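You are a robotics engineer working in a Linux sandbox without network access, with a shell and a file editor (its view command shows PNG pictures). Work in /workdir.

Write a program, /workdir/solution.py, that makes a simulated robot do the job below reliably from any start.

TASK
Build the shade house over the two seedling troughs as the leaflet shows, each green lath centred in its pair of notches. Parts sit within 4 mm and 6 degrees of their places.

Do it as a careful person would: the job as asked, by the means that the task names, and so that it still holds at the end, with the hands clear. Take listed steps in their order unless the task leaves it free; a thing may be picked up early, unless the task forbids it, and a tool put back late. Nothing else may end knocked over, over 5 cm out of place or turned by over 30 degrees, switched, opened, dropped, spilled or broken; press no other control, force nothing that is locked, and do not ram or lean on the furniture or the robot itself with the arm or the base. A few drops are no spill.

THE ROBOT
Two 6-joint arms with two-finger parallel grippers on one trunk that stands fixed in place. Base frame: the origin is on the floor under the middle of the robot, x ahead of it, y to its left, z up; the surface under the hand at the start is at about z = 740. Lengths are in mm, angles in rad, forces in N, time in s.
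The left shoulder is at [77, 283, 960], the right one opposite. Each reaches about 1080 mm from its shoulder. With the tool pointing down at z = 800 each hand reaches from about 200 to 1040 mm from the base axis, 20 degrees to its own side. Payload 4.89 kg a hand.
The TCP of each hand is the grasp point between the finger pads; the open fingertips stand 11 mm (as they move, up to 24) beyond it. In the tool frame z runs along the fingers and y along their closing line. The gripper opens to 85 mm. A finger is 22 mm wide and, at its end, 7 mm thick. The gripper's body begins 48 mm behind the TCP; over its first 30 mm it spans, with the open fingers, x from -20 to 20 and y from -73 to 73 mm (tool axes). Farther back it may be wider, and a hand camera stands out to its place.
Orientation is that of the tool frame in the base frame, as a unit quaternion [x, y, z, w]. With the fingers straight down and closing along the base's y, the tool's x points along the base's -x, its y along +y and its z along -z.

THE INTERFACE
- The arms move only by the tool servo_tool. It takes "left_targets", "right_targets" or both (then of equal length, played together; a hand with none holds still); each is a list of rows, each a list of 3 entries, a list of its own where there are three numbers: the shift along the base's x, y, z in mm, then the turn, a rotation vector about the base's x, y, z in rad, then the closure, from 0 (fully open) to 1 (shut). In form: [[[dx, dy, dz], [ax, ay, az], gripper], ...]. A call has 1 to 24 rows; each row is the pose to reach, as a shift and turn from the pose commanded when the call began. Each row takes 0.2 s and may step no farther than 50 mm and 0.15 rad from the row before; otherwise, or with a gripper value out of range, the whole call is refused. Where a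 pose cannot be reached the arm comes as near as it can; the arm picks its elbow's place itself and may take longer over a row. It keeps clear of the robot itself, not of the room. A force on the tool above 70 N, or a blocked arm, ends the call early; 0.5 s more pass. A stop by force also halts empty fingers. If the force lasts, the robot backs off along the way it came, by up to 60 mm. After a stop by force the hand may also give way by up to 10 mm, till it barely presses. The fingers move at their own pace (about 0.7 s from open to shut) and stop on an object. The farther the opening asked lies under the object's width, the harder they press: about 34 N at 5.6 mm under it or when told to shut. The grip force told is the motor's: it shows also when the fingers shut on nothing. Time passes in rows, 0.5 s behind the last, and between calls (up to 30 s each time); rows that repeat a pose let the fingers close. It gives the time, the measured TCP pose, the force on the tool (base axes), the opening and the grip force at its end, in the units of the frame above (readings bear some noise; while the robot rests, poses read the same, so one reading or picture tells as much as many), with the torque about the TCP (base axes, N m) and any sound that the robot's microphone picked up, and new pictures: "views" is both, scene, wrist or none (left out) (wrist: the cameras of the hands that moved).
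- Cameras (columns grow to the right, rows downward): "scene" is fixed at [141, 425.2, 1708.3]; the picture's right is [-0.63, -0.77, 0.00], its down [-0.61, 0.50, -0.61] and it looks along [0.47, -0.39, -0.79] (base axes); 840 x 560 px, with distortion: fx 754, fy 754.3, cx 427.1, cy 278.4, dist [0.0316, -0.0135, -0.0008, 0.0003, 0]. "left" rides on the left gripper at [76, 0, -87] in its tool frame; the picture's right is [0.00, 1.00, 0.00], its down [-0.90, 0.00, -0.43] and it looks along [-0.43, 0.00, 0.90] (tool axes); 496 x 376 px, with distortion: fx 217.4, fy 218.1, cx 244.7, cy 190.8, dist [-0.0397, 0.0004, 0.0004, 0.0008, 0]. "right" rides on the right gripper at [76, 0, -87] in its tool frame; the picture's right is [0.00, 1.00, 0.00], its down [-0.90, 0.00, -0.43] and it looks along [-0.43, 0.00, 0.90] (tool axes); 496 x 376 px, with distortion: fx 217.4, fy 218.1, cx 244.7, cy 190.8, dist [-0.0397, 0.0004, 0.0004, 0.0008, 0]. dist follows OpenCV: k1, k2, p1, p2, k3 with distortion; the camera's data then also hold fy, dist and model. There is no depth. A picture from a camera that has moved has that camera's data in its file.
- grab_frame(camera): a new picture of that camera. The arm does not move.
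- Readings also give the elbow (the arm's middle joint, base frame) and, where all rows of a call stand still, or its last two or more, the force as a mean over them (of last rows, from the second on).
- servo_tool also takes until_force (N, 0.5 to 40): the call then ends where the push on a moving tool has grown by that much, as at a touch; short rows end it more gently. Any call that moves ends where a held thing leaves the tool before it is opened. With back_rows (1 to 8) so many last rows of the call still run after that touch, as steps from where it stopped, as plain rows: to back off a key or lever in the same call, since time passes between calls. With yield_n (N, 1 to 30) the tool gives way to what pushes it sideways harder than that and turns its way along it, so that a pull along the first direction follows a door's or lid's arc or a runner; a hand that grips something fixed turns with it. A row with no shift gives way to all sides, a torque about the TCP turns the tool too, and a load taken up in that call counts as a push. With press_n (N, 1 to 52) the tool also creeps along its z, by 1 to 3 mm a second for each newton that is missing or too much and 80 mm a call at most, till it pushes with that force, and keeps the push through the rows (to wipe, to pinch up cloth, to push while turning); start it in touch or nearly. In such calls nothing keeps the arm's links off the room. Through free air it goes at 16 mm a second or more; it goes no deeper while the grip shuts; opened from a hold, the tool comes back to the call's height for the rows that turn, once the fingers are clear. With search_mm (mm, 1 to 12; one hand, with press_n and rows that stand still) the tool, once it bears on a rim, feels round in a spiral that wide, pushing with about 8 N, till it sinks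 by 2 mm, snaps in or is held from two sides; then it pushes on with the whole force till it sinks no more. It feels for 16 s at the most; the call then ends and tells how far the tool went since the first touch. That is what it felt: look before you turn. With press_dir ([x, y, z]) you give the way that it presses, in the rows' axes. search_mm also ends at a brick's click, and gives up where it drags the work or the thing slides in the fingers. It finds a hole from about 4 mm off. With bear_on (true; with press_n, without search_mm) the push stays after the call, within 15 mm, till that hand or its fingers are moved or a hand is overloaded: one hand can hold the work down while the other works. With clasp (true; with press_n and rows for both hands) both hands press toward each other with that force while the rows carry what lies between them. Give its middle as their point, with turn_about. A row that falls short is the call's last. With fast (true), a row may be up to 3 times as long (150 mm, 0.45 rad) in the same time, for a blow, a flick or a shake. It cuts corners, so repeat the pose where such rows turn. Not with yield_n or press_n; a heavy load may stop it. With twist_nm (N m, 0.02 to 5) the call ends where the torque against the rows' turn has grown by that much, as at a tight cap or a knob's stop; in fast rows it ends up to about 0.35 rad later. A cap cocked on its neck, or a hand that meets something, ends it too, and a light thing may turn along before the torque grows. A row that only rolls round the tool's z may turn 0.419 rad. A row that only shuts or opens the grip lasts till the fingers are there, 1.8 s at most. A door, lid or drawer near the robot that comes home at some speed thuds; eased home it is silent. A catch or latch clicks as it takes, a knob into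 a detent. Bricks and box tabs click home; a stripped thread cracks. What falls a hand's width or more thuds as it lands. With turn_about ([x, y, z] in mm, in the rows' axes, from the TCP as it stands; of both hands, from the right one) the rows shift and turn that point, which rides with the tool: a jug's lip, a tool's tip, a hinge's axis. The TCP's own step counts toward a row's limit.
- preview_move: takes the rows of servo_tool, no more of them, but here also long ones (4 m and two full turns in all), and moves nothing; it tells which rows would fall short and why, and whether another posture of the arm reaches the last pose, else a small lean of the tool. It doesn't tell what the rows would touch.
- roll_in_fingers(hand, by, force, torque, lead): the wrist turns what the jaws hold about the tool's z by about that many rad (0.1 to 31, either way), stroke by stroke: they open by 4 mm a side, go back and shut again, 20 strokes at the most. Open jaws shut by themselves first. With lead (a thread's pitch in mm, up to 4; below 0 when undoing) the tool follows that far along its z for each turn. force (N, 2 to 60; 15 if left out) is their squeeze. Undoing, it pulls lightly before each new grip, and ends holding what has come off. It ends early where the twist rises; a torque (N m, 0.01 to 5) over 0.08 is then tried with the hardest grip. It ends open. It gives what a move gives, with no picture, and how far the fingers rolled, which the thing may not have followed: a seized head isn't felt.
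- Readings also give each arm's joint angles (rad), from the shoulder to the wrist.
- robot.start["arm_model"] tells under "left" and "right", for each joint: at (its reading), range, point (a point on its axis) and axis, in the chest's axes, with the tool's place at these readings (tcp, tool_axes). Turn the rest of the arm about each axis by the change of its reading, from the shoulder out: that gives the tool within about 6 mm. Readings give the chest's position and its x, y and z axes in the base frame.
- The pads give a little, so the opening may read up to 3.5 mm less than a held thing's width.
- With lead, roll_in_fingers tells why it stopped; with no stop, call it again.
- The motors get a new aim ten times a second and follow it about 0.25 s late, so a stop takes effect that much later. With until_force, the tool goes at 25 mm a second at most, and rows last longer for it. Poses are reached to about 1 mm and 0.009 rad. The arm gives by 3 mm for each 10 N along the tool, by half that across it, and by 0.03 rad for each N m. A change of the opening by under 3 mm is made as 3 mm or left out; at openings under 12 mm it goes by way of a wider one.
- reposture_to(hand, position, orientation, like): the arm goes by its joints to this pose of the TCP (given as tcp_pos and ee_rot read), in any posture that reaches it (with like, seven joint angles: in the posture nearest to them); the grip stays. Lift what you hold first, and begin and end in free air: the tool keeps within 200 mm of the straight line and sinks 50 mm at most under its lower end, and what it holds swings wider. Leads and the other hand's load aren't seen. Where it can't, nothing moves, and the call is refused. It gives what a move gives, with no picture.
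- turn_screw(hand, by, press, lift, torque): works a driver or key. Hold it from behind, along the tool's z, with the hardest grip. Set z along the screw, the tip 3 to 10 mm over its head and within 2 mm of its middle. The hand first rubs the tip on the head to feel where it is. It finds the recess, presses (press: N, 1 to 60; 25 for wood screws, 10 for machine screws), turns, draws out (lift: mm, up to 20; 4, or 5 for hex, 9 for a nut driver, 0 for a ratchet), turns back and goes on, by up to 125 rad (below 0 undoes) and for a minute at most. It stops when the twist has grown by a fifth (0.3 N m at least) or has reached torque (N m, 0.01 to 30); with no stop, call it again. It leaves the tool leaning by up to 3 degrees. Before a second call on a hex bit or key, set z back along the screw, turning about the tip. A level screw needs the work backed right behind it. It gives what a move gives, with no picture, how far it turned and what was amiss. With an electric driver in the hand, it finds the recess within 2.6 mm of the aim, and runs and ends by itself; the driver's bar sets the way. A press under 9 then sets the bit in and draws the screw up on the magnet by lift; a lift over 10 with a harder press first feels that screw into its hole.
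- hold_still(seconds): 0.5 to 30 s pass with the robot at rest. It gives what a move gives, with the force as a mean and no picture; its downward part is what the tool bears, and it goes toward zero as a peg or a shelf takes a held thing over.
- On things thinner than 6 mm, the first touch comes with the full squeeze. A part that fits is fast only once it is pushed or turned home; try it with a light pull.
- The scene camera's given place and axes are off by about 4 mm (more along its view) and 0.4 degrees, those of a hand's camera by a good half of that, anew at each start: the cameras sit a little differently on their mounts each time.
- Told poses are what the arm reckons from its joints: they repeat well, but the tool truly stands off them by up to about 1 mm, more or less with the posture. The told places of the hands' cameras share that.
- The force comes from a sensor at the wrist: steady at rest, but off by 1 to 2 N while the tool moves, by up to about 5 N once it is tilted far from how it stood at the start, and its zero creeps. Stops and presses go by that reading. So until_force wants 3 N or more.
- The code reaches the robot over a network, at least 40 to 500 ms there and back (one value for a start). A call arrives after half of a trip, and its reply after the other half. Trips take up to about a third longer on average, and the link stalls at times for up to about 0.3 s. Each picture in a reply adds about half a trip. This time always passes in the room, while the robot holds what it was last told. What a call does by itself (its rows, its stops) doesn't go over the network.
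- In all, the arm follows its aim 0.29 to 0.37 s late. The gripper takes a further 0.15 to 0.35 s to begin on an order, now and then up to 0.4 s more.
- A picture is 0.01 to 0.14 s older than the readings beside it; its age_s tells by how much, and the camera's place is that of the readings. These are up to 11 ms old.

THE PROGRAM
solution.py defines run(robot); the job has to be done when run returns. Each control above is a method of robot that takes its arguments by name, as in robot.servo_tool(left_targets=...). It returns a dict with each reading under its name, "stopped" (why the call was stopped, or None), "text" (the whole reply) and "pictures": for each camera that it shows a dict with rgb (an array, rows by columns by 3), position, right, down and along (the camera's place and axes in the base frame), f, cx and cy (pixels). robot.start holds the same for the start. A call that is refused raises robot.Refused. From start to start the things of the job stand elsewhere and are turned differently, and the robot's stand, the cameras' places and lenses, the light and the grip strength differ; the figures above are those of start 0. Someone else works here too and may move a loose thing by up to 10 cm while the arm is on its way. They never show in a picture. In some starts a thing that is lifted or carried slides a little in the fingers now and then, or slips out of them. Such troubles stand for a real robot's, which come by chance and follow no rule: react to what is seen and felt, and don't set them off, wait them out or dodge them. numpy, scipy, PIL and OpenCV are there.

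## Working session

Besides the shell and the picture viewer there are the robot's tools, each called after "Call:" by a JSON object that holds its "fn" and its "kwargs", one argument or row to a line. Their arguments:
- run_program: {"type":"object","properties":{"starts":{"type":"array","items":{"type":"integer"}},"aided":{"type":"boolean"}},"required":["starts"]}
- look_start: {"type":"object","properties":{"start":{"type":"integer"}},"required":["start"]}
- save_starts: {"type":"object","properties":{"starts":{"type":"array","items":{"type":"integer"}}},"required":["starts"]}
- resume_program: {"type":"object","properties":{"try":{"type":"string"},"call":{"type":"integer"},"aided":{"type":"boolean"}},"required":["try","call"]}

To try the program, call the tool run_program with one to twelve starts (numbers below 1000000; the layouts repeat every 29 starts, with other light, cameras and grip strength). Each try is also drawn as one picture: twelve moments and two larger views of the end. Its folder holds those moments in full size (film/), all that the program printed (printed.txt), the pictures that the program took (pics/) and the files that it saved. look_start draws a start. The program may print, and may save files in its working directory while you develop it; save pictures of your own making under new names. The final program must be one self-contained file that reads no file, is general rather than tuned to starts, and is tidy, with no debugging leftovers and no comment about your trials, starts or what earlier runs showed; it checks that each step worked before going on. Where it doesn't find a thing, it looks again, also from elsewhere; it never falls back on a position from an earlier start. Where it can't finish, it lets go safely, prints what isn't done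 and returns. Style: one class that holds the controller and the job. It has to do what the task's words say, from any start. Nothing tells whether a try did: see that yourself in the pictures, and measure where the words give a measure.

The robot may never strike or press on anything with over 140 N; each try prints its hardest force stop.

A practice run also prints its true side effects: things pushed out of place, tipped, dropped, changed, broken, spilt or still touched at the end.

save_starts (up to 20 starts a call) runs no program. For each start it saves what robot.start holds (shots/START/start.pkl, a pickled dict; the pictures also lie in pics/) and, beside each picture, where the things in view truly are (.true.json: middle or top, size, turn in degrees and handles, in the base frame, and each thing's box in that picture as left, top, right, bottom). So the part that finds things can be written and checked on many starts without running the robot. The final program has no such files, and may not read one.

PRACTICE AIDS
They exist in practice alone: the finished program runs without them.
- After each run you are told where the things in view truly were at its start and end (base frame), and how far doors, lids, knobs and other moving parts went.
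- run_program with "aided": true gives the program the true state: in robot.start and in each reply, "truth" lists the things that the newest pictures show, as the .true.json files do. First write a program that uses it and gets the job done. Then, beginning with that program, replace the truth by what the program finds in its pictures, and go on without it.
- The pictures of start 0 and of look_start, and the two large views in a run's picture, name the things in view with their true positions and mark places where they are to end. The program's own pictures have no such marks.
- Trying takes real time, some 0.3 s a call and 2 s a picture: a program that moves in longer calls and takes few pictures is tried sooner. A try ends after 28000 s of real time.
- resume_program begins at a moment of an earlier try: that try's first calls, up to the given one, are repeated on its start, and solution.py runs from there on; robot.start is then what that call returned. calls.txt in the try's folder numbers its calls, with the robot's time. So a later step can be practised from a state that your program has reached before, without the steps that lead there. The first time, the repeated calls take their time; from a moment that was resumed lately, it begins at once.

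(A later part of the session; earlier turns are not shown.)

```bash
cd /workdir && cat dev/src/30_vision.py
```

```text
    # ------------------------------------------------------------------ shapes

    @staticmethod
    def face_edges(face, loops, width, weight=1.0, step=7.0, ridge=0.0):
        """Edge samples of a flat face whose material lies to the left of its loops.

        A row holds the point, the direction into the face, the face's normal, the
        face's width there, the sample's weight and, for a thin bright rim, its width.
        """
        rows = []
        for loop in loops:
            corners = np.array(loop, float)
            for a, b in zip(corners, np.roll(corners, -1, 0)):
                side = length(b - a)
                count = 1 if side < 5 else max(5, int(side / step))
                margin = min(2.5 / side, 0.25)
                inward = np.array([a[1] - b[1], b[0] - a[0], 0]) / side
                for share in np.linspace(margin, 1 - margin, count) if count > 1 else [0.5]:
                    point = carry(face, np.append(a + share * (b - a), 0))
                    rows.append(np.r_[point, face[:3, :3] @ inward, face[:3, 2], width, weight, ridge])
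        return np.array(rows)

    def build_outline(self, kind):
        x, y, z = np.array(SIZE[kind]) / 2
        top, bottom = frame((0, 0, z)), spin("x", 180) @ frame((0, 0, z))
        flanks = [spin("x", 90) @ frame((0, 0, y)), spin("z", 180) @ spin("x", 90) @ frame((0, 0, y))]
        ends = [spin("z", turn) @ spin("x", 90) @ frame((0, 0, x)) for turn in (90, -90)]
        plan, edges = rectangle(-x, x, -y, y), self.face_edges
        if kind == "floor":
            holes = [circle((i * HOLE_X, j * HOLE_Y), 5.3)[::-1] for i in (-1, 1) for j in (-1, 1)]
            faces = [edges(top, [plan] + holes, 10)]
        elif kind == "trough":
            faces = [edges(top, [rectangle(1 - x, x - 1, 1 - y, y - 1)], 30, step=5, ridge=2.0)]
        elif kind == "beam":
            cuts = [-x] + [n + side for n in NOTCHES for side in (-9.4, 9.4)] + [x]
            teeth = [rectangle(a, b, -y, y) for a, b in zip(cuts[::2], cuts[1::2])]
            holes = [circle((i * HOLE_X, 0), 5.6)[::-1] for i in (-1, 1)]
            comb = [(-x, -z), (x, -z), (x, z)]
            for n in NOTCHES[::-1]:
                comb += [(n + 8.5, z), (n + 8.5, z - NOTCH_DEPTH), (n - 8.5, z - NOTCH_DEPTH), (n - 8.5, z)]
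            faces = [edges(top, teeth, 16), edges(top, holes, 5), edges(bottom, [plan], 20), edges(bottom, holes, 5)]
            faces += [edges(flank, [comb + [(-x, z)]], 10) for flank in flanks]
            faces += [edges(end, [rectangle(-y, y, -z, z)], 18) for end in ends]
        elif kind == "lath":
            faces = [edges(face, [plan], 2 * y) for face in (top, bottom)]
            faces += [edges(flank, [rectangle(-x, x, -z, z)], 2 * z) for flank in flanks]
            faces += [edges(end, [rectangle(-y, y, -z, z)], 2 * z) for end in ends]
        else:
            faces = [edges(top, [plan], 10, step=12)]
        return np.vstack([np.c_[face, np.full(len(face), n)] for n, face in enumerate(faces)])

    @staticmethod
    def post_outline(eye):
        """Edge samples of a post as they show from this eye, in the post's frame."""
        tip, radius = np.array(SIZE["post"][:2]) / 2
        shoulder, axis, toward = tip - TENON, np.array([1.0, 0, 0]), unit(eye * (0, 1, 1))
        side, rows = np.cross(axis, toward), []
        flanks = [(x, radius) for x in np.linspace(4 - shoulder, shoulder - 4, 14)]
        flanks += [(end * (shoulder + x), TENON_RADIUS) for end in (-1, 1) for x in (4, 7, 10)]
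        for (x, r), out in itertools.product(flanks, (side, -side)):
            rows.append(np.r_[x * axis + r * out, -out, toward, r, 0.6, 0, len(rows)])
        for end in (-1, 1):
            blunt = abs(eye[0] - end * tip) > length(eye[1:])
            point = (tip - CHAMFER, TENON_RADIUS, 45) if blunt else (tip, TENON_RADIUS - CHAMFER, 60)
            facing = end * eye[0] > tip
            for (x, r, step), near in (((shoulder, radius, 15), True), ((shoulder, radius, 15), False), (point, not facing)):
                for angle in np.radians(np.arange(-60, 61, min(step, 20))):
                    out = (np.cos(angle) * toward + np.sin(angle) * side) * (1 if near else -1)
                    directions = (-end * axis, out, 10) if near else (-out, end * axis, 5)
                    rows.append(np.r_[end * x * axis + r * out, *directions, 1, 0, len(rows)])
        rows = np.array(rows)
        ray = rows[:, None, :3] + unit(eye - rows[:, :3])[:, None] * np.arange(1, 50, 1.5)[:, None]
        thickness = np.where(np.abs(ray[..., 0]) < shoulder, radius, TENON_RADIUS) * (np.abs(ray[..., 0]) < tip - 1)
        return rows[np.all(length(ray[..., 1:]) > 0.85 * thickness, 1)]

    def edges_seen(self, part, eye):
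        """The part's edge samples that face this eye, in the base frame."""
        local = carry(inverse(part.pose), eye)
        if part.kind == "post":
            rows = self.post_outline(local)
        else:
            rows = self.outlines[part.kind]
            rows = rows[np.sum(unit(local - rows[:, :3]) * rows[:, 6:9], 1) > 0.15]
            rows[:, 10] *= np.where(rows[:, 6:9] @ part.pose[2, :3] > 0.6, 1.0, 0.25)
        turn = part.pose[:3, :3].T
        return Record(point=carry(part.pose, rows[:, :3]), inward=rows[:, 3:6] @ turn, normal=rows[:, 6:9] @ turn,
                      width=rows[:, 9], weight=rows[:, 10], ridge=rows[:, 11], face=rows[:, 12])

    @staticmethod
    def tip_reach(gap):
        """How far the fingertips stand beyond the TCP at this opening."""
        return np.sqrt(57.5 ** 2 - (gap / 2 - 5.65) ** 2) - 33.1

    def hand_spheres(self, gap):
        """Spheres (x, y, z, radius in the tool frame) that cover the gripper and its camera."""
        gap = round(gap)
        if gap not in self.hand_shapes:
            y, tip = gap / 2, self.tip_reach(gap)
            finger = [(x, y + 3.3, z, 3.3) for x in (-7.7, -2.6, 2.6, 7.7) for z in np.linspace(tip - 3.3, tip - 35, 8)]
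            finger += [(x, y + out, tip - 0.5, 0.5) for x in (-10.5, 10.5) for out in (0.5, 6)]
            finger += [(x, y + 10, z, 3.7) for x in (-4, 0, 4) for z in np.linspace(tip - 9.5, tip - 35, 7)]
            knuckle, hub = np.array([y + 7.5, tip - 44.5]), np.array([y + 26, tip - 51])
            elbow = np.array([62.5, -87.5 + 1.5 * (tip - 11)])
            for a, b, half in ((knuckle, hub, 7), (hub, elbow, 7.5), (knuckle, (13, -77), 12), (elbow, (35, -83), 4)):
                finger += [(x, *place, 7.0) for x in (-half, 0, half) for place in np.linspace(a, b, 8)]
            body = [(x, v, z, 12.0) for x in (-8, 8) for v in (-16, 0, 16) for z in (-61, -76)]
            body += [(0, 0, z, 39.0) for z in range(-115, -200, -20)] + [(0, v, -84, 18.0) for v in (-24, 24)]
            body += [(x, v, -106, 12.0) for x, v in circle((0, 0), 26, 12)]
            body += [(-43, v, z, 14.0) for v in (-8, 8) for z in (-95, -113)]
            body += [(82, v, -99, 17.0) for v in (-9, 9)] + [(x, 0, -110 + 0.43 * (x - 62), 10.0) for x in (46, 62)]
            self.hand_shapes[gap] = np.vstack([finger, np.multiply(finger, (1, -1, 1, 1)), body])
        return self.hand_shapes[gap]

    @staticmethod
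    def solids(part):
        """Rounded boxes (pose, half sizes, radius) that cover a part."""
        half = np.array(SIZE[part.kind]) / 2
        if part.kind == "post":
            return [(part.pose, half - (TENON + 3, 9, 9), 9.0), (part.pose, half - (5, 9, 9), 5.0)]
        if part.kind == "trough":
            return [(part.pose, half, 0.0), (part.pose @ frame((0, 0, half[2])), np.array([60.0, 0, 0]), PLANT_HEIGHT)]
        return [(part.pose, half, 0.0)]

    # ---------------------------------------------------------------- pictures

    def look(self, hand):
        """Takes a picture with the hand's camera, whose place also tells the tool's pose best."""
        self.play(hand, [hand.tool])
        picture = self.robot.grab_frame(camera=hand.name)["pictures"][hand.name]
        told = np.eye(4)
        told[:3] = np.array([picture[key] for key in ("right", "down", "along", "position")], float).T
        told[:3, :3] = Rotation.from_matrix(told[:3, :3]).as_matrix()
        image = cv2.GaussianBlur(np.asarray(picture["rgb"], np.float32)[..., :3], (0, 0), 0.7)
        lens = (picture["f"], picture.get("fy", picture["f"]), picture["cx"], picture["cy"])
        view = Record(hand=hand, told=told, image=image, lens=lens, dist=picture.get("dist", np.zeros(5)))
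        hand.mounts.append(inverse(hand.tool) @ told)
        mounts = np.array(hand.mounts)
        hand.mount = frame(mounts[:, :3, 3].mean(0), Rotation.from_matrix(mounts[:, :3, :3]).mean().as_rotvec())
        hand.tool = told @ inverse(hand.mount)
        view.clear = self.clear_pixels(view, hand.gap)
        return view

    @staticmethod
    def eye(view):
        return view.told @ view.hand.camera_fix

    def project(self, view, points):
        """Pixels of points in the base frame; points behind the camera land off the picture."""
        local = carry(inverse(self.eye(view)), points)
        x, y = np.clip(np.moveaxis(local[..., :2] / np.maximum(local[..., 2:], 1e-3), -1, 0), -2.2, 2.2)
        k1, k2, p1, p2, k3 = view.dist
        r2 = x * x + y * y
        radial = 1 + r2 * (k1 + r2 * (k2 + r2 * k3))
        fx, fy, cx, cy = view.lens
        return np.stack([fx * (x * radial + 2 * p1 * x * y + p2 * (r2 + 2 * x * x)) + cx,
                         fy * (y * radial + 2 * p2 * x * y + p1 * (r2 + 2 * y * y)) + cy], -1)

    @staticmethod
    def sample(image, pixels):
        pixels = pixels.astype(np.float32)
        return cv2.remap(image, pixels[..., 0], pixels[..., 1], cv2.INTER_LINEAR)

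    def clear_pixels(self, view, gap):
        """1 where the picture is not taken up by the hand's own gripper."""
        height, width = view.image.shape[:2]
        fx, fy, cx, cy = view.lens
        grid = np.stack(np.meshgrid(np.arange(0.5, width, 2), np.arange(0.5, height, 2)), -1)
        flat = cv2.undistortPoints(grid.reshape(-1, 1, 2), np.array([[fx, 0, cx], [0, fy, cy], [0, 0, 1]]),
                                   np.array(view.dist, float))[:, 0]
        rays = unit(np.c_[flat, np.ones(len(flat))]).astype(np.float32)
        spheres = self.hand_spheres(gap)
        spheres = spheres[spheres[:, 0] < 40]
        centres = carry(inverse(view.hand.mount @ view.hand.camera_fix), spheres[:, :3])
        limit = np.sqrt(length(centres) ** 2 - (spheres[:, 3] + 1.0) ** 2)
        clear = ~np.any(rays @ centres.T.astype(np.float32) > limit, 1)
        clear = cv2.resize(clear.reshape(grid.shape[:2]).astype(np.float32), (width, height))
        clear = cv2.morphologyEx(clear, cv2.MORPH_OPEN, np.ones((7, 7), np.uint8))
        clear[:2] = clear[-2:] = clear[:, :2] = clear[:, -2:] = 0
        return clear

    def hidden(self, eye, points, others):
        """Which points lie behind one of the other parts, seen from the eye."""
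        result = np.zeros(len(points), bool)
        for part in others:
            for pose, half, radius in self.solids(part):
                back = inverse(pose)
                start, rays = carry(back, eye), (points - eye) @ back[:3, :3].T
                rays[np.abs(rays) < 1e-9] = 1e-9
                half = half + radius + (1.0, 1.0, -0.5)
                a, b = (-half - start) / rays, (half - start) / rays
                enter, leave = np.minimum(a, b).max(1), np.maximum(a, b).min(1)
                result |= (enter < leave) & (leave > 0) & (enter < 1 - 4 / length(rays))
        return result

    def trace(self, view, part, reach, others):
        """Looks across each visible edge of the part for the real edge, within reach mm."""
        eye = self.eye(view)[:3, 3]
        edge = self.edges_seen(part, eye)
        if not len(edge.point):
            return None
        pixel = self.project(view, edge.point)
        slope = np.stack([self.project(view, edge.point + 0.1 * axis) - pixel for axis in np.eye(3)], -1) / 0.1
        along = unit(np.einsum("nij,nj->ni", slope, np.cross(edge.normal, edge.inward)))
        across = along[:, ::-1] * (1, -1)
        scale = np.einsum("ni,nij,nj->n", across, slope, edge.inward)
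        across *= -np.sign(scale)[:, None]
        scale = np.abs(scale)
        keep = self.sample(view.clear, pixel[:, None] + across[:, None] * np.array([-2, 0, 2])[:, None]).min(1) > 0.9
        keep &= (scale * edge.width > 2.5) & ~self.hidden(eye, edge.point, others)
        if keep.sum() < 3:
            return None
        edge = Record(**{name: values[keep] for name, values in vars(edge).items()})
        pixel, slope, along, across, scale = (values[keep] for values in (pixel, slope, along, across, scale))

        span = np.clip(reach * view.lens[0] / length(edge.point - eye), 2.0, 16.0)
        steps = np.arange(-np.ceil(span.max()) - 5, np.ceil(span.max()) + 5.1, 0.5)
        line = pixel[:, None] + across[:, None] * steps[:, None]
        colours = sum(self.sample(view.image, line + shift * along[:, None]) for shift in (-1, 0, 1)) / 3
        usable = (self.sample(view.clear, line) > 0.9) & (np.abs(steps) <= span[:, None])
        inside = pixel - across * np.minimum(0.45 * scale * edge.width, 3 + span)[:, None]
        strength, score = self.edge_scores(edge, colours, self.sample(view.image, inside[:, None])[:, 0], scale)
        peak = (strength >= np.roll(strength, 1, 1)) & (strength > np.roll(strength, -1, 1))
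        score = score * peak * usable * (1 - 0.5 * (steps / span[:, None]) ** 2)
        rows, best = np.arange(len(pixel)), np.clip(score.argmax(1), 2, len(steps) - 3)
        before, at, after = (strength[rows, best + shift] for shift in (-2, 0, 2))
        offset = steps[best] + np.clip(0.5 * (before - after) / np.minimum(before - 2 * at + after, -1e-6), -0.5, 0.5)
        found = np.clip(score[rows, best] / 22, 0, 1) ** 2
        return Record(point=edge.point, offset=offset, span=span, found=found, weight=edge.weight, pixel=pixel,
                      across=across, gradient=np.einsum("ni,nij->nj", across, slope), ridge=edge.ridge)

    @staticmethod
    def edge_scores(edge, colours, inside, scale):
        """How sharp, and how much like this face's border, each place on the search lines is."""
        change = np.roll(colours, -2, 1) - np.roll(colours, 2, 1)
        if edge.ridge.any():
            rise = change.min(2) * (change.min(2) > 0) + change.max(2) * (change.max(2) < 0)
            half = np.clip(np.round(edge.ridge * scale), 3, 8).astype(int)[:, None]
            index = np.arange(rise.shape[1])
            up = np.take_along_axis(rise, (index - half) % len(index), 1)
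            down = -np.take_along_axis(rise, (index + half) % len(index), 1)
            return up + down, 2 * np.sqrt(np.maximum(up, 0) * np.maximum(down, 0))
        own = np.zeros_like(inside)
        for face in np.unique(edge.face):
            own[edge.face == face] = np.median(inside[edge.face == face], 0)
        own = 0.6 * own + 0.4 * inside
        apart = length(colours - own[:, None]) / (0.25 * length(own) + 20)[:, None]
        inner, outer = np.roll(apart, 4, 1), np.roll(apart, -4, 1)
        strength = length(change)
        return strength, strength * np.exp(-0.5 * inner ** 2) * (outer > 0.7 * inner)

    def fit(self, parts, views, sigma, reaches=(4, 2, 1, 1), axes=np.eye(3), calibrate=False):
        """Moves the parts, as one body, onto their edges in the views.

        sigma says how far the body may be off, in mm and degrees along these axes. With
        calibrate, the mount of the views' camera is corrected too. Returns how many edge
        samples were visible, how many and what share of them were found, and a score.
        """
        sigma = np.r_[sigma[:3], np.radians(sigma[3:])]
        prior = 1 / np.r_[sigma, [3.0] * 3, [0.006] * 3] ** 2
        prior[6:] *= 1.0 if calibrate else 1e9
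        total, others = np.zeros(12), self.things()
        result = Record(share=0.0, count=0.0, visible=0.0, score=0.0)
        for reach in reaches:
            centre = parts[0].pose[:3, 3]
            rows = []
            for view, part in itertools.product(views, parts):
                seen = self.trace(view, part, reach, [other for other in others if other is not part])
                if seen is not None:
                    eye, g = self.eye(view), seen.gradient
                    rows.append(np.c_[g @ axes, np.cross(seen.point - centre, g) @ axes, -g @ eye[:3, :3],
                                      -np.cross(seen.point - eye[:3, 3], g) @ eye[:3, :3],
                                      seen.offset, seen.span, seen.found, seen.weight])
            if not rows:
                return result
            rows = np.vstack(rows)
            slopes, (offset, span, found, weight) = rows[:, :12], rows[:, 12:].T
            step = np.zeros(12)
            for shrink in (1.3, 1.0, 0.8, 0.6, 0.5):
                miss = offset - slopes @ step
                trust = weight * found / (1 + (miss / (0.5 * shrink * span)) ** 2) ** 2 / 0.7 ** 2
                normal = slopes.T @ (slopes * trust[:, None]) + np.diag(prior)
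                step = np.linalg.solve(normal, slopes.T @ (trust * offset) - prior * total)
            total += step
            move = frame(centre + axes @ step[:3], axes @ step[3:6]) @ frame(-centre)
            for part in parts:
                part.pose = move @ part.pose
            if calibrate:
                views[0].hand.camera_fix = views[0].hand.camera_fix @ frame(step[6:9], step[9:])
            miss, sharp = np.abs(offset - slopes @ step), np.minimum(4 * found, 1)
            on_edge = (miss < 1.0) * sharp
            result.score = weight @ (1.5 * sharp * np.exp(-0.5 * (miss / 0.6) ** 2) - 0.5)
            result.share, result.count = np.average(on_edge, weights=weight ** 2), np.sum(on_edge * weight)
            result.visible = np.sum(weight)
        return result

    def refit(self, part, views, firm, loose, starts=(), axes=np.eye(3), bias=0.12):
        """Fits the part where it is thought to be, unless it fits clearly better somewhere else.

        Tried are the given starts and shifts along the part's length. firm and loose are the
        sigmas for a part that has stayed and for one that has moved.
        """
        starts = [part.pose @ frame((shift, 0, 0)) for shift in range(-105, 106, 7)] + list(starts)
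        best = self.fit([part], views, firm, (1.5, 1, 1), axes)
        best.score, pose, trials = best.score + bias * best.visible, part.pose, []
        for part.pose in starts:
            trials.append((self.fit([part], views, np.multiply(loose, 0.7), (4, 2, 1), axes).score, part.pose))
        for _, part.pose in sorted(trials, key=lambda trial: -trial[0])[:4]:
            found = [self.fit([part], views, loose, (1.5, 1), axes) for _ in range(2)][-1]
            if found.score > best.score:
                best, pose = found, part.pose
        part.pose = pose
        return best
```

```bash
cd /workdir && cat dev/src/40_find.py
```

```text
    # ----------------------------------------------------------------- finding

    def things(self, kind=None):
        """The parts, or those of one kind, whose place is known."""
        return [part for part in self.parts if part.pose is not None and kind in (None, part.kind)]

    @staticmethod
    def likeness(kind, view):
        """How much, from 0 to 1, each pixel has the kind's colour; the glossy posts are paler where bright."""
        red, green, blue = np.moveaxis(view.image + 10, -1, 0)
        redness, blueness, spread = COLOUR[kind]
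        pale = np.clip((green - 150) / 900, 0, 0.15) * (kind == "post")
        too_red = np.log(red / green) - (redness - pale + float(view.hand.cast[0]))
        too_blue = np.log(blue / green) - (blueness + pale + float(view.hand.cast[1]))
        stray = np.where(red > 257, np.maximum(too_red, 0), too_red) ** 2 + too_blue ** 2
        light = {"board": (135 - green) / 25, "leaflet": (green - 135) / 30}.get(kind, (green - 45) / 30)
        return np.clip(1.4 * np.exp(-0.5 * stray / spread ** 2), 0, 1) * np.clip(light, 0, 1)

    def paint(self, view, shades, ground):
        """A picture in which each of the (part, shade) pairs covers the lower ones."""
        picture = np.full(view.clear.shape, ground, np.float32)
        corners = np.array(list(itertools.product((-1, 1), repeat=3)))
        for part, shade in sorted(shades, key=lambda pair: pair[0].pose[2, 3]):
            for pose, half, radius in self.solids(part):
                pixels = self.project(view, carry(pose, corners * (half + radius + 1)))
                cv2.fillConvexPoly(picture, cv2.convexHull(np.round(pixels).astype(np.int32)), shade)
        return picture

    def colour_maps(self, kind, views, levels):
        """Plans of where the views show the kind's colour at these heights; known things of that colour count little."""
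        known = [thing for thing in self.things() if thing is not self.board]
        alike = {other: kind != "board" and (other == "leaflet" or length(np.subtract(COLOUR[kind], COLOUR[other])) < 0.15)
                 for other in COLOUR}
        shades = [(thing, 0.25 if alike[thing.kind] else 1.0) for thing in known]
        colours = [self.likeness(kind, view) * self.paint(view, shades, 1.0) for view in views]
        grid = np.stack(np.meshgrid(np.arange(*TABLE_X, CELL), np.arange(*TABLE_Y, CELL), [0.0]), -1)[:, :, 0]
        for level in levels:
            points = grid + (*self.middle[:2], level)
            tall = [(thing, 0.0) for thing in known if thing.pose[2, 3] > level + 20 and thing is not self.leaflet]
            total, weights = 0.0, 0.0
            for view, colour in zip(views, colours):
                pixels = self.project(view, points)
                weight = self.sample(view.clear * self.paint(view, tall, 1.0), pixels)
                weight = weight * (400 / length(points - self.eye(view)[:3, 3])) ** 4
                total += weight * self.sample(colour, pixels)
                weights += weight
            yield (total / (weights + 0.03)).astype(np.float32)

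    def peaks(self, plan, half, rim_weight, yaws, front_only=False):
        """The scores and flat poses of the likeliest bright rectangles on the plan, the best first."""
        reach = int((np.hypot(*half) + 12) / CELL)
        u, v = np.meshgrid(*[np.arange(-reach, reach + 1) * CELL] * 2)
        best, best_yaw = np.zeros_like(plan), np.zeros_like(plan)
        for yaw in yaws:
            cos, sin = np.cos(np.radians(yaw)), np.sin(np.radians(yaw))
            along, across = cos * u + sin * v, cos * v - sin * u
            outside = np.maximum(np.abs(along) - half[0], np.abs(across) - half[1])
            inner = np.clip(0.5 - outside / CELL, 0, 1)
            rim = (outside > 3) & (outside < 10) & ((across < 0) | (not front_only))
            score = cv2.filter2D(plan, -1, inner / inner.sum() - rim_weight * rim / rim.sum(), borderType=0)
            best_yaw[score > best] = yaw
            best = np.maximum(best, score)
        while best.max() > 0.2:
            row, column = np.unravel_index(best.argmax(), best.shape)
            place = self.middle[:2] + (TABLE_X[0] + column * CELL, TABLE_Y[0] + row * CELL)
            yield best[row, column], frame((*place, 0)) @ spin("z", best_yaw[row, column])
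            cv2.ellipse(best, (int(column), int(row)), (int(half[0] / CELL) + 4, int(half[1] / CELL) + 4),
                        float(best_yaw[row, column]), 0, 360, 0, -1)

    def guesses(self, kind, views, rests, count):
        """Poses in which parts of this kind may lie on something of one of these heights."""
        x, y, z = np.array(SIZE[kind]) / 2
        if kind == "leaflet":
            foot = frame((0, -12, TABLE_Z)) @ spin("x", LEAFLET_LEAN) @ frame((0, y, 0))
            spots = self.peaks(*self.colour_maps(kind, views, rests), (x, 12), 1.0, range(-135, -44, 3), True)
            return [spot @ foot for _, spot in itertools.islice(spots, count)]
        half = {"trough": (40, 9), "post": (x - TENON, y)}.get(kind, (x, y))
        spots = [(score, raised(spot, rest + z))
                 for rest, plan in zip(rests, self.colour_maps(kind, views, np.add(rests, 2 * z)))
                 for score, spot in itertools.islice(self.peaks(plan, half, 0.6, range(0, 180, 3)), count)]
        return [spot for _, spot in sorted(spots, key=lambda spot: -spot[0])[:count + 2 * len(rests) - 2]]

    def sockets(self, kind):
        """The poses in which the house or the rack would hold a part of this kind."""
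        seats = self.seats if self.floor.pose is not None else []
        poses = [self.seat_pose(seat) for seat in seats if seat.kind == kind and seat.part is None]
        if kind == "post" and self.rack.pose is not None:
            standing = frame((0, 0, (SIZE["rack"][2] + SIZE["post"][0]) / 2 - TENON)) @ spin("y", -90)
            poses += [self.rack.pose @ frame((along, 0, 0)) @ standing for along in RACK_HOLES]
        return poses

    def shows_colour(self, part, views):
        """How much the views show the part's colour where it is thought to be; 1 if they can't tell."""
        if part.kind in ("board", "leaflet") or abs(part.pose[2, 0]) > 0.8:
            return 1.0
        x, _, z = np.array(SIZE[part.kind]) / 2
        reach = 32 if part.kind == "trough" else 0.75 * x
        points = carry(raised(part.pose, z), np.linspace((-reach, 0, 0), (reach, 0, 0), 15))
        others, shown = [thing for thing in self.things() if thing is not part], []
        for view in views:
            pixels = self.project(view, points)[:, None]
            free = (self.sample(view.clear, pixels)[:, 0] > 0.9) & ~self.hidden(self.eye(view)[:3, 3], points, others)
            shown.extend(self.sample(self.likeness(part.kind, view), pixels)[free, 0])
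        return np.mean(shown) if len(shown) > 3 else 1.0

    def balance(self, hand, views):
        """Learns the colour cast of the hand's camera from how the bare floor shows."""
        points = carry(self.floor.pose, np.array(list(itertools.product(range(-100, 101, 10), range(-80, 81, 10), [10]))))
        colours = []
        for view in views:
            pixels = self.project(view, points)[:, None]
            colours.extend(self.sample(view.image, pixels)[self.sample(view.clear, pixels) > 0.9])
        colours = np.array([colour + 10 for colour in colours if 60 < colour.max() < 245])
        if len(colours) > 20:
            hand.cast = np.median(np.log(colours[:, ::2] / colours[:, 1:2]), 0) - COLOUR["floor"][:2]
        self.note("cast", hand.name, len(colours), np.round(hand.cast, 2))

    def best_views(self, part, views, count):
        """The views that show the part best."""
        points = carry(part.pose, np.outer(np.linspace(-0.5, 0.5, 7), (SIZE[part.kind][0], 0, 0)))

        def shown(view):
            clear = self.sample(view.clear, self.project(view, points)[:, None])[:, 0]
            return np.sum(clear / length(points - self.eye(view)[:3, 3]))

        return sorted(views, key=shown, reverse=True)[:count]

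    def judge(self, kind, pose, views, snug=False):
        """Fits a part of this kind from a guessed pose; its merit is 0 where the views don't bear it out.

        A snug part is one that a hole holds close to that pose.
        """
        trial = Record(kind=kind, pose=pose)
        views = self.best_views(trial, views, 6) if kind in SYMMETRIES else views
        if snug:
            found = self.fit([trial], views, (1, 1, 0.7, 0.5, 0.5, 0.5), (3, 2, 1.5, 1))
        else:
            sigma = (10, 10, 4, 0.01, 0.01, 4) if kind in ("board", "rack", "floor") else (10, 10, 10, 12, 12, 6)
            found = self.fit([trial], views, sigma, (12, 8, 5, 3, 2, 1.5, 1))
        colour = self.shows_colour(trial, views)
        share, count = (0.8, 100) if kind == "floor" else (0.58, 30)
        trial.merit = found.share * found.count ** 0.3 * (found.share > share and found.count > count and colour > 0.25)
        trial.merit, trial.snug = trial.merit * (1.1 if snug else 1.0), snug
        self.note("  judge", kind, snug, round(found.share, 2), int(found.count), round(colour, 2), trial.pose[:3, 3].round(1))
        return trial

    def missing(self, kind=None):
        return [part for part in self.parts if part.pose is None and kind in (None, part.kind)]

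    def candidates(self, kind, views, guesses):
        """The fitted poses, the best first, that the views bear out and that lie clear of the known things."""
        rolls = {"beam": (0, 90, -90, 180), "lath": (0, 90)}.get(kind, (0,))
        trials = [(self.judge(kind, pose @ spin("x", roll), views), None) for pose in guesses for roll in rolls]
        trials += [(self.judge(kind, pose, views, snug), kind) for pose in self.sockets(kind) for snug in (True, False)]
        for trial, rivals in sorted(trials, key=lambda pair: -pair[0].merit):
            if not trial.merit:
                return
            if kind in SYMMETRIES:
                if self.clearance(self.swept(self.part_spheres(kind), [trial.pose]), self.things(rivals)) < -8:
                    continue
                if not trial.snug:
                    self.refit(trial, self.best_views(trial, views, 4), (1, 1, 1, 1, 1, 1), (5, 5, 5, 5, 5, 3))
            yield self.settled(trial)

    def adopt(self, part, pose):
        part.pose, part.searches = pose, 0
        self.note("found", part.kind, part.pose[:3, 3].round(1), part.pose[:3, 0].round(2), part.pose[:3, 2].round(2))
        if part is self.floor:
            self.lay_out_seats()
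        self.count_if_seated(part)

    def find(self, kind, views):
        """Looks in these views for the missing parts of a kind, lying flat; tells whether all are found."""
        missing, rest = self.missing(kind), TABLE_Z + BOARD * (kind not in ("board", "leaflet"))
        if missing:
            guesses = self.guesses(kind, views, [rest], len(missing) + 2)
            for part, pose in zip(missing, self.candidates(kind, views, guesses)):
                self.adopt(part, pose)
        return not self.missing(kind)

    @staticmethod
    def settled(part):
        """The part's pose, turned in itself so that z or x is up, and levelled if it nearly is."""
        pose = max((part.pose @ turn for turn in SYMMETRIES.get(part.kind, [np.eye(4)])),
                   key=lambda pose: pose[2, 2] + 2 * pose[2, 0] * (abs(pose[2, 0]) > 0.7))
        axis = pose[:3, np.abs(pose[2, :3]).argmax()]
        lean = np.cross(axis * np.sign(axis[2]), UP)
        if part.kind != "leaflet" and length(lean) < 0.06 and (abs(pose[2, 0]) < 0.015 or abs(pose[2, 0]) > 0.9997):
            pose = frame(pose[:3, 3], lean) @ frame(-pose[:3, 3]) @ pose
        return pose

    def find_rack(self, views):
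        """Finds the board, and on one of its two ends the rack."""
        if self.find("board", views) and self.rack.pose is None:
            places = [self.board.pose @ spin("z", turn) @ frame(RACK_ON_BOARD) for turn in (0, 180)]
            trial = max((self.judge("rack", place, views) for place in places), key=lambda trial: trial.merit)
            self.rack.pose = trial.pose if trial.merit else None

    def look_at(self, hand, point, distance, yaw=0.0, pitch=0.0):
        """A list with a picture of the point, taken from as near overhead as the arm can; empty if it can't."""
        for lean, further in itertools.product((0, 12, 24, 36), (0, 45)):
            outward = unit(np.cross(point - hand.base, UP)) * np.radians(lean)
            goal = frame(point, outward) @ tool_at((0, 0, 0), yaw, pitch) @ frame((-20, 0, -distance - further))
            room = self.clearance(self.robot_spheres(hand, [goal], hand.opening), self.things())
            if room > MARGIN and self.posture(hand, goal).effort[0] < 3 and self.travel(hand, goal):
                return [self.look(hand)]
        return []

    def look_round(self, point, radius, distance, count=4):
        """Pictures from a ring of places over the point, by the hand that is out if it is near enough."""
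        views = []
        for place in circle(point[:2], radius, count):
            for hand in sorted(self.hands.values(), key=lambda hand: 300 * hand.parked - hand.side * point[1]):
                hand.opening = OPEN if hand.tool[2, 3] > 950 else max(hand.opening, 30.0)
                taken = self.look_at(hand, np.append(place, point[2]), distance)
                views += taken
                if taken:
                    break
        return views

    def look_over(self, hand, shift=0.0):
        """Pictures from high above of the hand's half of the work."""
        places = ((-110, 330), (60, 300), (-60, 30))
        return sum((self.look_at(hand, self.middle + (x + shift, y * hand.side, 0), 325)
                    for x, y in places), [])

    def calibrate(self, hand, far_views):
        """Learns how the camera really sits on the hand from pictures of the floor from all sides."""
        views, centre = [], self.floor.pose[:3, 3]
        for distance, yaw, pitch in ((165, 85, -15), (190, 0, 20), (150, -85, 0), (180, -160, 10)):
            views += self.look_at(hand, centre, distance, yaw * hand.side, pitch)
        found = self.fit([self.floor], views + far_views, (8, 8, 2, 0.01, 0.01, 2), (10, 6, 4, 2, 1, 1), calibrate=True)
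        self.note("calibrated", hand.name, len(views), round(found.share, 2), self.floor.pose[:3, 3].round(2))
        return views

    def survey(self):
        """Finds everything on the table."""
        for hand in self.hands.values():
            self.glide(hand, raised(hand.tool, max(0, 1060 - hand.tool[2, 3])))
        views = []
        for hand, x in itertools.product(self.hands.values(), (600, 750, 450)):
            if self.floor.pose is None:
                views += self.look_at(hand, np.array([x, 30 * hand.side, TABLE_Z]), 325)
                for hand.cast in CASTS:
                    if self.find("floor", views):
                        break
        if self.floor.pose is None:
            raise RuntimeError("the floor is not to be seen")
        self.middle[:2] = self.floor.pose[:2, 3]
        for hand in self.hands.values():
            for shift in (0, 90):
                if not shift or self.leaflet.pose is None:
                    views += self.look_over(hand, shift)
                    self.balance(hand, [view for view in views if view.hand is hand])
                    self.find("leaflet", views)
            views += self.calibrate(hand, [view for view in views if view.hand is hand])
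        self.leaflet.pose = None
        self.find("leaflet", views)
        self.find_rack(views)
        for kind in ("post", "trough", "beam", "lath"):
            self.find(kind, views)

    def lose(self, part):
        """Forgets where a part is, but not where it last was."""
        part.last_place, part.pose = part.pose[:3, 3], None
        if part.seat is not None:
            part.seat.part = part.seat = None

    def search(self, part):
        """Looks for a missing part round where it last was, then all over the table."""
        part.searches += 1
        centre, views = np.append(part.last_place[:2], TABLE_Z + 30), []
        for ring in ((60, 250, 4), (190, 250, 6), None):
            if ring:
                views += self.look_round(centre + (25 * (part.searches - 1), 0, 0), *ring)
            for hand in () if ring else self.hands.values():
                views += self.look_over(hand, -40) + self.look_over(hand, 130)
            self.check_things(views)
            if part is self.board or part is self.rack:
                self.find_rack(views)
            elif part.kind not in SYMMETRIES:
                self.find(part.kind, views)
            elif views:
                self.home_in(part, views)
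            if part.pose is not None:
                return

    def home_in(self, part, views):
        """Takes a closer look at what may be the part, and adopts it if that bears it out."""
        for _ in range(2):
            guesses = self.guesses(part.kind, views, TABLE_Z + np.array(RESTS), 3)
            pose = next(self.candidates(part.kind, views, guesses), None)
            if pose is None:
                return
            close = self.look_round(pose[:3, 3], 45, 160)
            views += close
            for better in self.candidates(part.kind, close if len(close) > 2 else views, [pose]):
                if apart(better, pose)[0] < 40:
                    part.strayed = True
                    self.adopt(part, better)
                    return

    def count_if_seated(self, part):
        """Counts the part as built in if its ends, of a post the upper one, are where an empty seat wants them."""
        for seat in self.seats if self.floor.pose is not None else []:
            if seat.kind == part.kind and seat.part is None:
                goal = self.nearest_turn(seat.kind, self.seat_pose(seat), part.pose)
                ends, slant = np.outer((-0.4, 0.4), (SIZE[part.kind][0], 0, 0)), 4.5
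                if part.kind == "post":
                    ends, slant = ends[carry(goal, ends)[:, 2].argmax(), None], 7.0
                misfit = length(carry(part.pose, ends) - carry(goal, ends)).max()
                if misfit < 8:
                    self.note("  misfit", (carry(part.pose, ends) - carry(goal, ends)).ravel().round(1), round(apart(part.pose, goal)[1], 1))
                if misfit < 2.6 and apart(part.pose, goal)[1] < slant:
                    part.seat, seat.part, part.strayed = seat, part, False
                    part.pose = goal if part.kind == "post" else part.pose

    def house(self):
        return [self.floor] + [seat.part for seat in self.seats if seat.part is not None]

    def covered(self, part):
        """Whether the part is in its seat and later parts have been built over it."""
        later = {"trough": "lath", "post": "beam", "beam": "lath"}.get(part.kind)
        return part.seat is not None and any(seat.kind == later and seat.part for seat in self.seats)

    def check_things(self, views):
        """Follows the house and the parts in these views, and loses those that are gone."""
        if self.floor.pose is not None:
            found = self.fit(self.house(), views, (1.5, 1.5, 0.5, 0.01, 0.01, 0.3))
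            if found.visible > 40 and found.share < 0.35:
                self.note("  house lost", round(found.share, 2), int(found.visible))
                for part in self.house():
                    self.lose(part)
        held = [hand.load for hand in self.hands.values()]
        for part in self.things():
            if part.kind not in SYMMETRIES or any(part is load for load in held):
                continue
            before = part.pose
            if part.seat is None:
                found = self.fit([part], views, (2, 2, 0.2, 0.1, 0.1, 1), (5, 3, 1.5, 1))
            else:
                found = self.fit([part], views, (0.5, 0.5, 0.1, 0.05, 0.05, 0.1), (2, 1, 1))
            if found.visible > 25 and not self.covered(part):
                colour = self.shows_colour(part, views)
                if found.share < 0.5 or colour < 0.3:
                    self.note("  doubt", part.kind, before[:3, 3].round(), round(found.share, 2), int(found.visible), round(colour, 2))
                if found.share < (0.3 if colour > 0.2 else 0.65):
                    self.lose(part)
                    continue
            if found.visible < 15 or found.share < 0.5 or (part.seat is not None and part.kind != "beam"):
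                part.pose = before

    def note(self, *words):
        print(*words)
```

```bash
cd /workdir && cat dev/src/50_plan.py
```

```text
    # ---------------------------------------------------------------- planning

    def lay_out_seats(self):
        """Lists the places to fill in the leaflet's order; within a step, the far ones first."""
        places = {"trough": [(0, y) for y in (-RECESS_Y, RECESS_Y)],
                  "post": [(x, y) for x in (-HOLE_X, HOLE_X) for y in (-HOLE_Y, HOLE_Y)],
                  "beam": [(0, y) for y in (-HOLE_Y, HOLE_Y)],
                  "lath": [(x, 0) for x in NOTCHES]}
        self.seats = []
        for kind, spots in places.items():
            toward = self.floor.pose[:2, :2].T @ (1, 0.2 if kind == "lath" else -0.2)
            self.seats += [Record(kind=kind, at=at, part=None) for at in sorted(spots, key=lambda at: -toward @ at)]

    def seat_pose(self, seat):
        """Where the seat's part belongs, on the floor as it was last seen."""
        top, height = SIZE["floor"][2] / 2, SIZE[seat.kind][2] / 2
        shoulder = top + SIZE["post"][0] - 2 * TENON
        z, turn = {"trough": (top - RECESS_DEPTH + height, np.eye(4)),
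                   "post": ((top + shoulder) / 2, spin("y", -90)),
                   "beam": (shoulder + height, np.eye(4)),
                   "lath": (shoulder + SIZE["beam"][2] - NOTCH_DEPTH + height, spin("z", 90))}[seat.kind]
        pose = self.floor.pose @ frame((*seat.at, z)) @ turn
        beams = [part for part in self.house() if part.kind == "beam"]
        if seat.kind == "lath" and len(beams) == 2:
            notches = [carry(inverse(pose) @ beam.pose, np.outer(NOTCHES, (1, 0, 0))) for beam in beams]
            first, second = (row[np.abs(row[:, 1]).argmin()] for row in notches)
            yaw = np.arctan((second[1] - first[1]) / (second[0] - first[0]))
            pose = pose @ frame((0, (first[1] + second[1]) / 2, 0), yaw * UP)
        return pose

    @staticmethod
    def nearest_turn(kind, goal, pose):
        """The goal, turned as the part's shape allows so that it is nearest to this pose."""
        goal = min((goal @ turn for turn in SYMMETRIES[kind]), key=lambda turned: apart(turned, pose)[1])
        if kind == "post":
            goal = goal @ frame(turn=(turn_of(inverse(goal) @ pose)[0], 0, 0))
        return goal

    @staticmethod
    def lies_on(part):
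        """The turn about its length, in degrees, that takes the part's z to its face that is up."""
        if part.kind == "post":
            return 0
        return int(90 * round(np.arctan2(-part.pose[2, 1], part.pose[2, 2]) / (np.pi / 2)))

    def grips(self, kind, side_up):
        """Ways to grip a part: the tool's pose in the part's frame as it closes and once it holds.

        The pads turn flat sides square to themselves, but not a trough, which they pinch by its rim.
        """
        if (kind, side_up) in self.grip_tables:
            return self.grip_tables[kind, side_up]
        reach, width, height = SIZE[kind][0] / 2, *(SIZE[kind][:0:-1] if side_up % 180 else SIZE[kind][1:])
        if kind == "post":
            shapes = [(along, lean, 0, 12 * np.cos(np.radians(lean)), 0) for along in (20, 30) for lean in range(90, 39, -10)]
            shapes += [(along, lean, 0, depth - 11 * abs(np.sin(np.radians(lean))), 8 - depth + (along / 40) ** 2)
                       for along in (0, 12, 24, 36, 48) for lean in (60, 50, 40, 25, 12, 0, -12, -25, -40) for depth in (7, 4.5)]
        else:
            heights = [height - 7] if side_up else {"trough": (9, 14), "beam": (2.5, 7), "lath": (2, 4.5)}[kind]
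            shapes = [(along, lean, roll, height / 2 - tip - 11 * abs(np.sin(np.radians(lean))),
                       (along / 45) ** 2 + (roll / 8) ** 2 + shallow)
                      for along in np.arange(-0.8, 0.81, 0.08) * reach for lean in (0, -10, 10, -20, 20, -30, 30)
                      for roll in (0, -12, 12, -24, 24) for shallow, tip in enumerate(heights)]
        table = []
        for (along, lean, roll, sink, cost), flip in itertools.product(shapes, (0, 180)):
            hold = frame((along, 0, -sink)) @ tool_at((0, 0, 0)) @ spin("y", lean) @ spin("z", flip)
            hold = hold @ frame((0, 0, -self.tip_reach(width)))
            marks = [(-reach, 0, 0)] if kind == "post" else [(end * min(reach, HOLE_X + 10), 0, height / 2) for end in (-1, 1)]
            sight = carry(inverse(hold), np.array(marks)) - CAMERA
            bearing = np.degrees(np.arctan2(-sight[:, 0], sight[:, 2]))
            unseen = np.min(np.maximum(np.maximum(-5 - bearing, bearing - 28), 0))
            take = spin("x", side_up + roll) @ hold
            table.append(Record(take=take, hold=take if kind == "trough" else spin("x", side_up) @ hold, width=width,
                                cost=cost + min(unseen / 2.5, 5)))
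        return self.grip_tables.setdefault((kind, side_up), table)

    @staticmethod
    def backed_off(tool, distance):
        """The tool drawn up along its finger pads."""
        return frame(distance * unit(UP - tool[2, 1] * tool[:3, 1])) @ tool

    def crowding(self, hand, tool, gap, things):
        """How unpleasantly near to things the open hand comes on its way down to this pose (inf: it touches)."""
        if self.clearance(self.robot_spheres(hand, [tool], gap), things, 2.0) < 0.7:
            return np.inf
        way = [self.backed_off(tool, distance) for distance in (5, 15, 30, 45, HOVER)]
        room = self.clearance(self.robot_spheres(hand, way, gap), things, 6.5)
        return ((6.5 - room) / 2) ** 2 if room > 1.2 else np.inf

    def strain(self, hand, tools):
        """The cost, for the arm, of working at each of these tool poses; those tried in vain cost more."""
        flat = tools.reshape(-1, 4, 4)
        tilt = np.degrees(np.arccos(np.clip(-flat[:, 2, 2], -1, 1)))
        effort = np.maximum(*(self.posture(hand, raised(flat, height)).effort for height in (0, HOVER)))
        for tried in hand.tried:
            effort += 1.5 * np.all(np.abs(flat - tried) < (0.25, 0.25, 0.25, 12), (1, 2))
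        return np.where((tilt < 75) & (effort < 25), effort + (tilt / 18) ** 2, np.inf).reshape(tools.shape[:-2])

    def best_pose(self, hand, tools, strains, gaps, things):
        """The cost, index and opening of the best of these tool poses, its crowding counted."""
        best = (np.inf, None, None)
        for index in np.argsort(strains):
            for gap, extra in gaps:
                if strains[index] + extra < best[0]:
                    best = min(best, (strains[index] + extra + self.crowding(hand, tools[index], gap, things), index, gap),
                               key=lambda choice: choice[0])
        return best

    def plan(self, parts, goals, goal_costs=0.0):
        """The easiest way to take one of the parts to one of the goal poses; None if there is none."""
        options = []
        for part, hand in itertools.product(parts, self.hands.values()):
            others = [thing for thing in self.things() if thing is not part]
            lifted = self.swept(self.part_spheres(part.kind), [raised(part.pose, height) for height in (18, 35, 50)])
            covered = 20.0 * (self.clearance(lifted, others, 0.0) < -2)
            grips = self.grips(part.kind, self.lies_on(part))
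            turns = np.array(SYMMETRIES["post"] if part.kind == "post" else [np.eye(4)])
            takes = (part.pose @ turns) @ np.array([grip.take for grip in grips])[:, None]
            puts = np.array(goals) @ np.array([grip.hold for grip in grips])[:, None]
            taking, putting = self.strain(hand, takes), self.strain(hand, puts) + goal_costs
            for n, grip in enumerate(grips):
                extra = grip.cost + covered + 0.3 * hand.parked
                options.append((extra + taking[n].min() + putting[n].min(), extra, part, hand, grip, turns, others,
                                takes[n], taking[n], puts[n], putting[n]))
        best = Record(cost=np.inf)
        options.sort(key=lambda option: option[0])
        for least, extra, part, hand, grip, turns, others, takes, taking, puts, putting in options[:2500]:
            if least >= best.cost:
                break
            gaps = ((grip.width + 11, 0.0), (grip.width + RELEASE, 2.0))
            take_cost, start, gap = self.best_pose(hand, takes, taking, gaps, others)
            if extra + take_cost + putting.min() >= best.cost:
                continue
            put_cost, end, _ = self.best_pose(hand, puts, putting, [(grip.width + RELEASE, 0.0)], others)
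            if extra + take_cost + put_cost < best.cost:
                ends = (raised(takes[start], LIFT), raised(puts[end], LIFT))
                if (self.route(hand, *ends, grip.width, part, grip.hold)
                        and self.route(hand, hand.tool, self.backed_off(takes[start], HOVER), gap)):
                    best = Record(cost=extra + take_cost + put_cost, part=part, hand=hand, grip=grip, turn=turns[start],
                                  gap=gap, goal=goals[end])
        return best if best.cost < np.inf else None

    def free_spots(self, part):
        """Poses in which the part would lie flat and alone on the board, and what each costs."""
        others = [thing for thing in self.things() if thing is not part and thing is not self.board]
        (x, y, z), (board_x, board_y, board_z) = np.array(SIZE[part.kind]) / 2, np.array(SIZE["board"]) / 2
        spots = []
        for yaw, reach in ((0, (x, y + 30)), (90, (y + 30, x))):
            for a, b in itertools.product(np.linspace(reach[0] - board_x, board_x - reach[0], 21),
                                          np.linspace(reach[1] - board_y, board_y - reach[1], 7)):
                pose = self.board.pose @ frame((a, b, board_z + z)) @ spin("z", yaw)
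                room = self.clearance(self.swept(self.part_spheres(part.kind), [raised(pose, 45 - z)]) * (1, 1, 0, 1)
                                      + (0, 0, pose[2, 3], 0), others, 60.0)
                spots.append((room, pose))
        spots = sorted(spots, key=lambda spot: length(spot[1][:3, 3] - self.middle) / 20 - spot[0])[:10]
        return [pose for room, pose in spots if room > 8]
```

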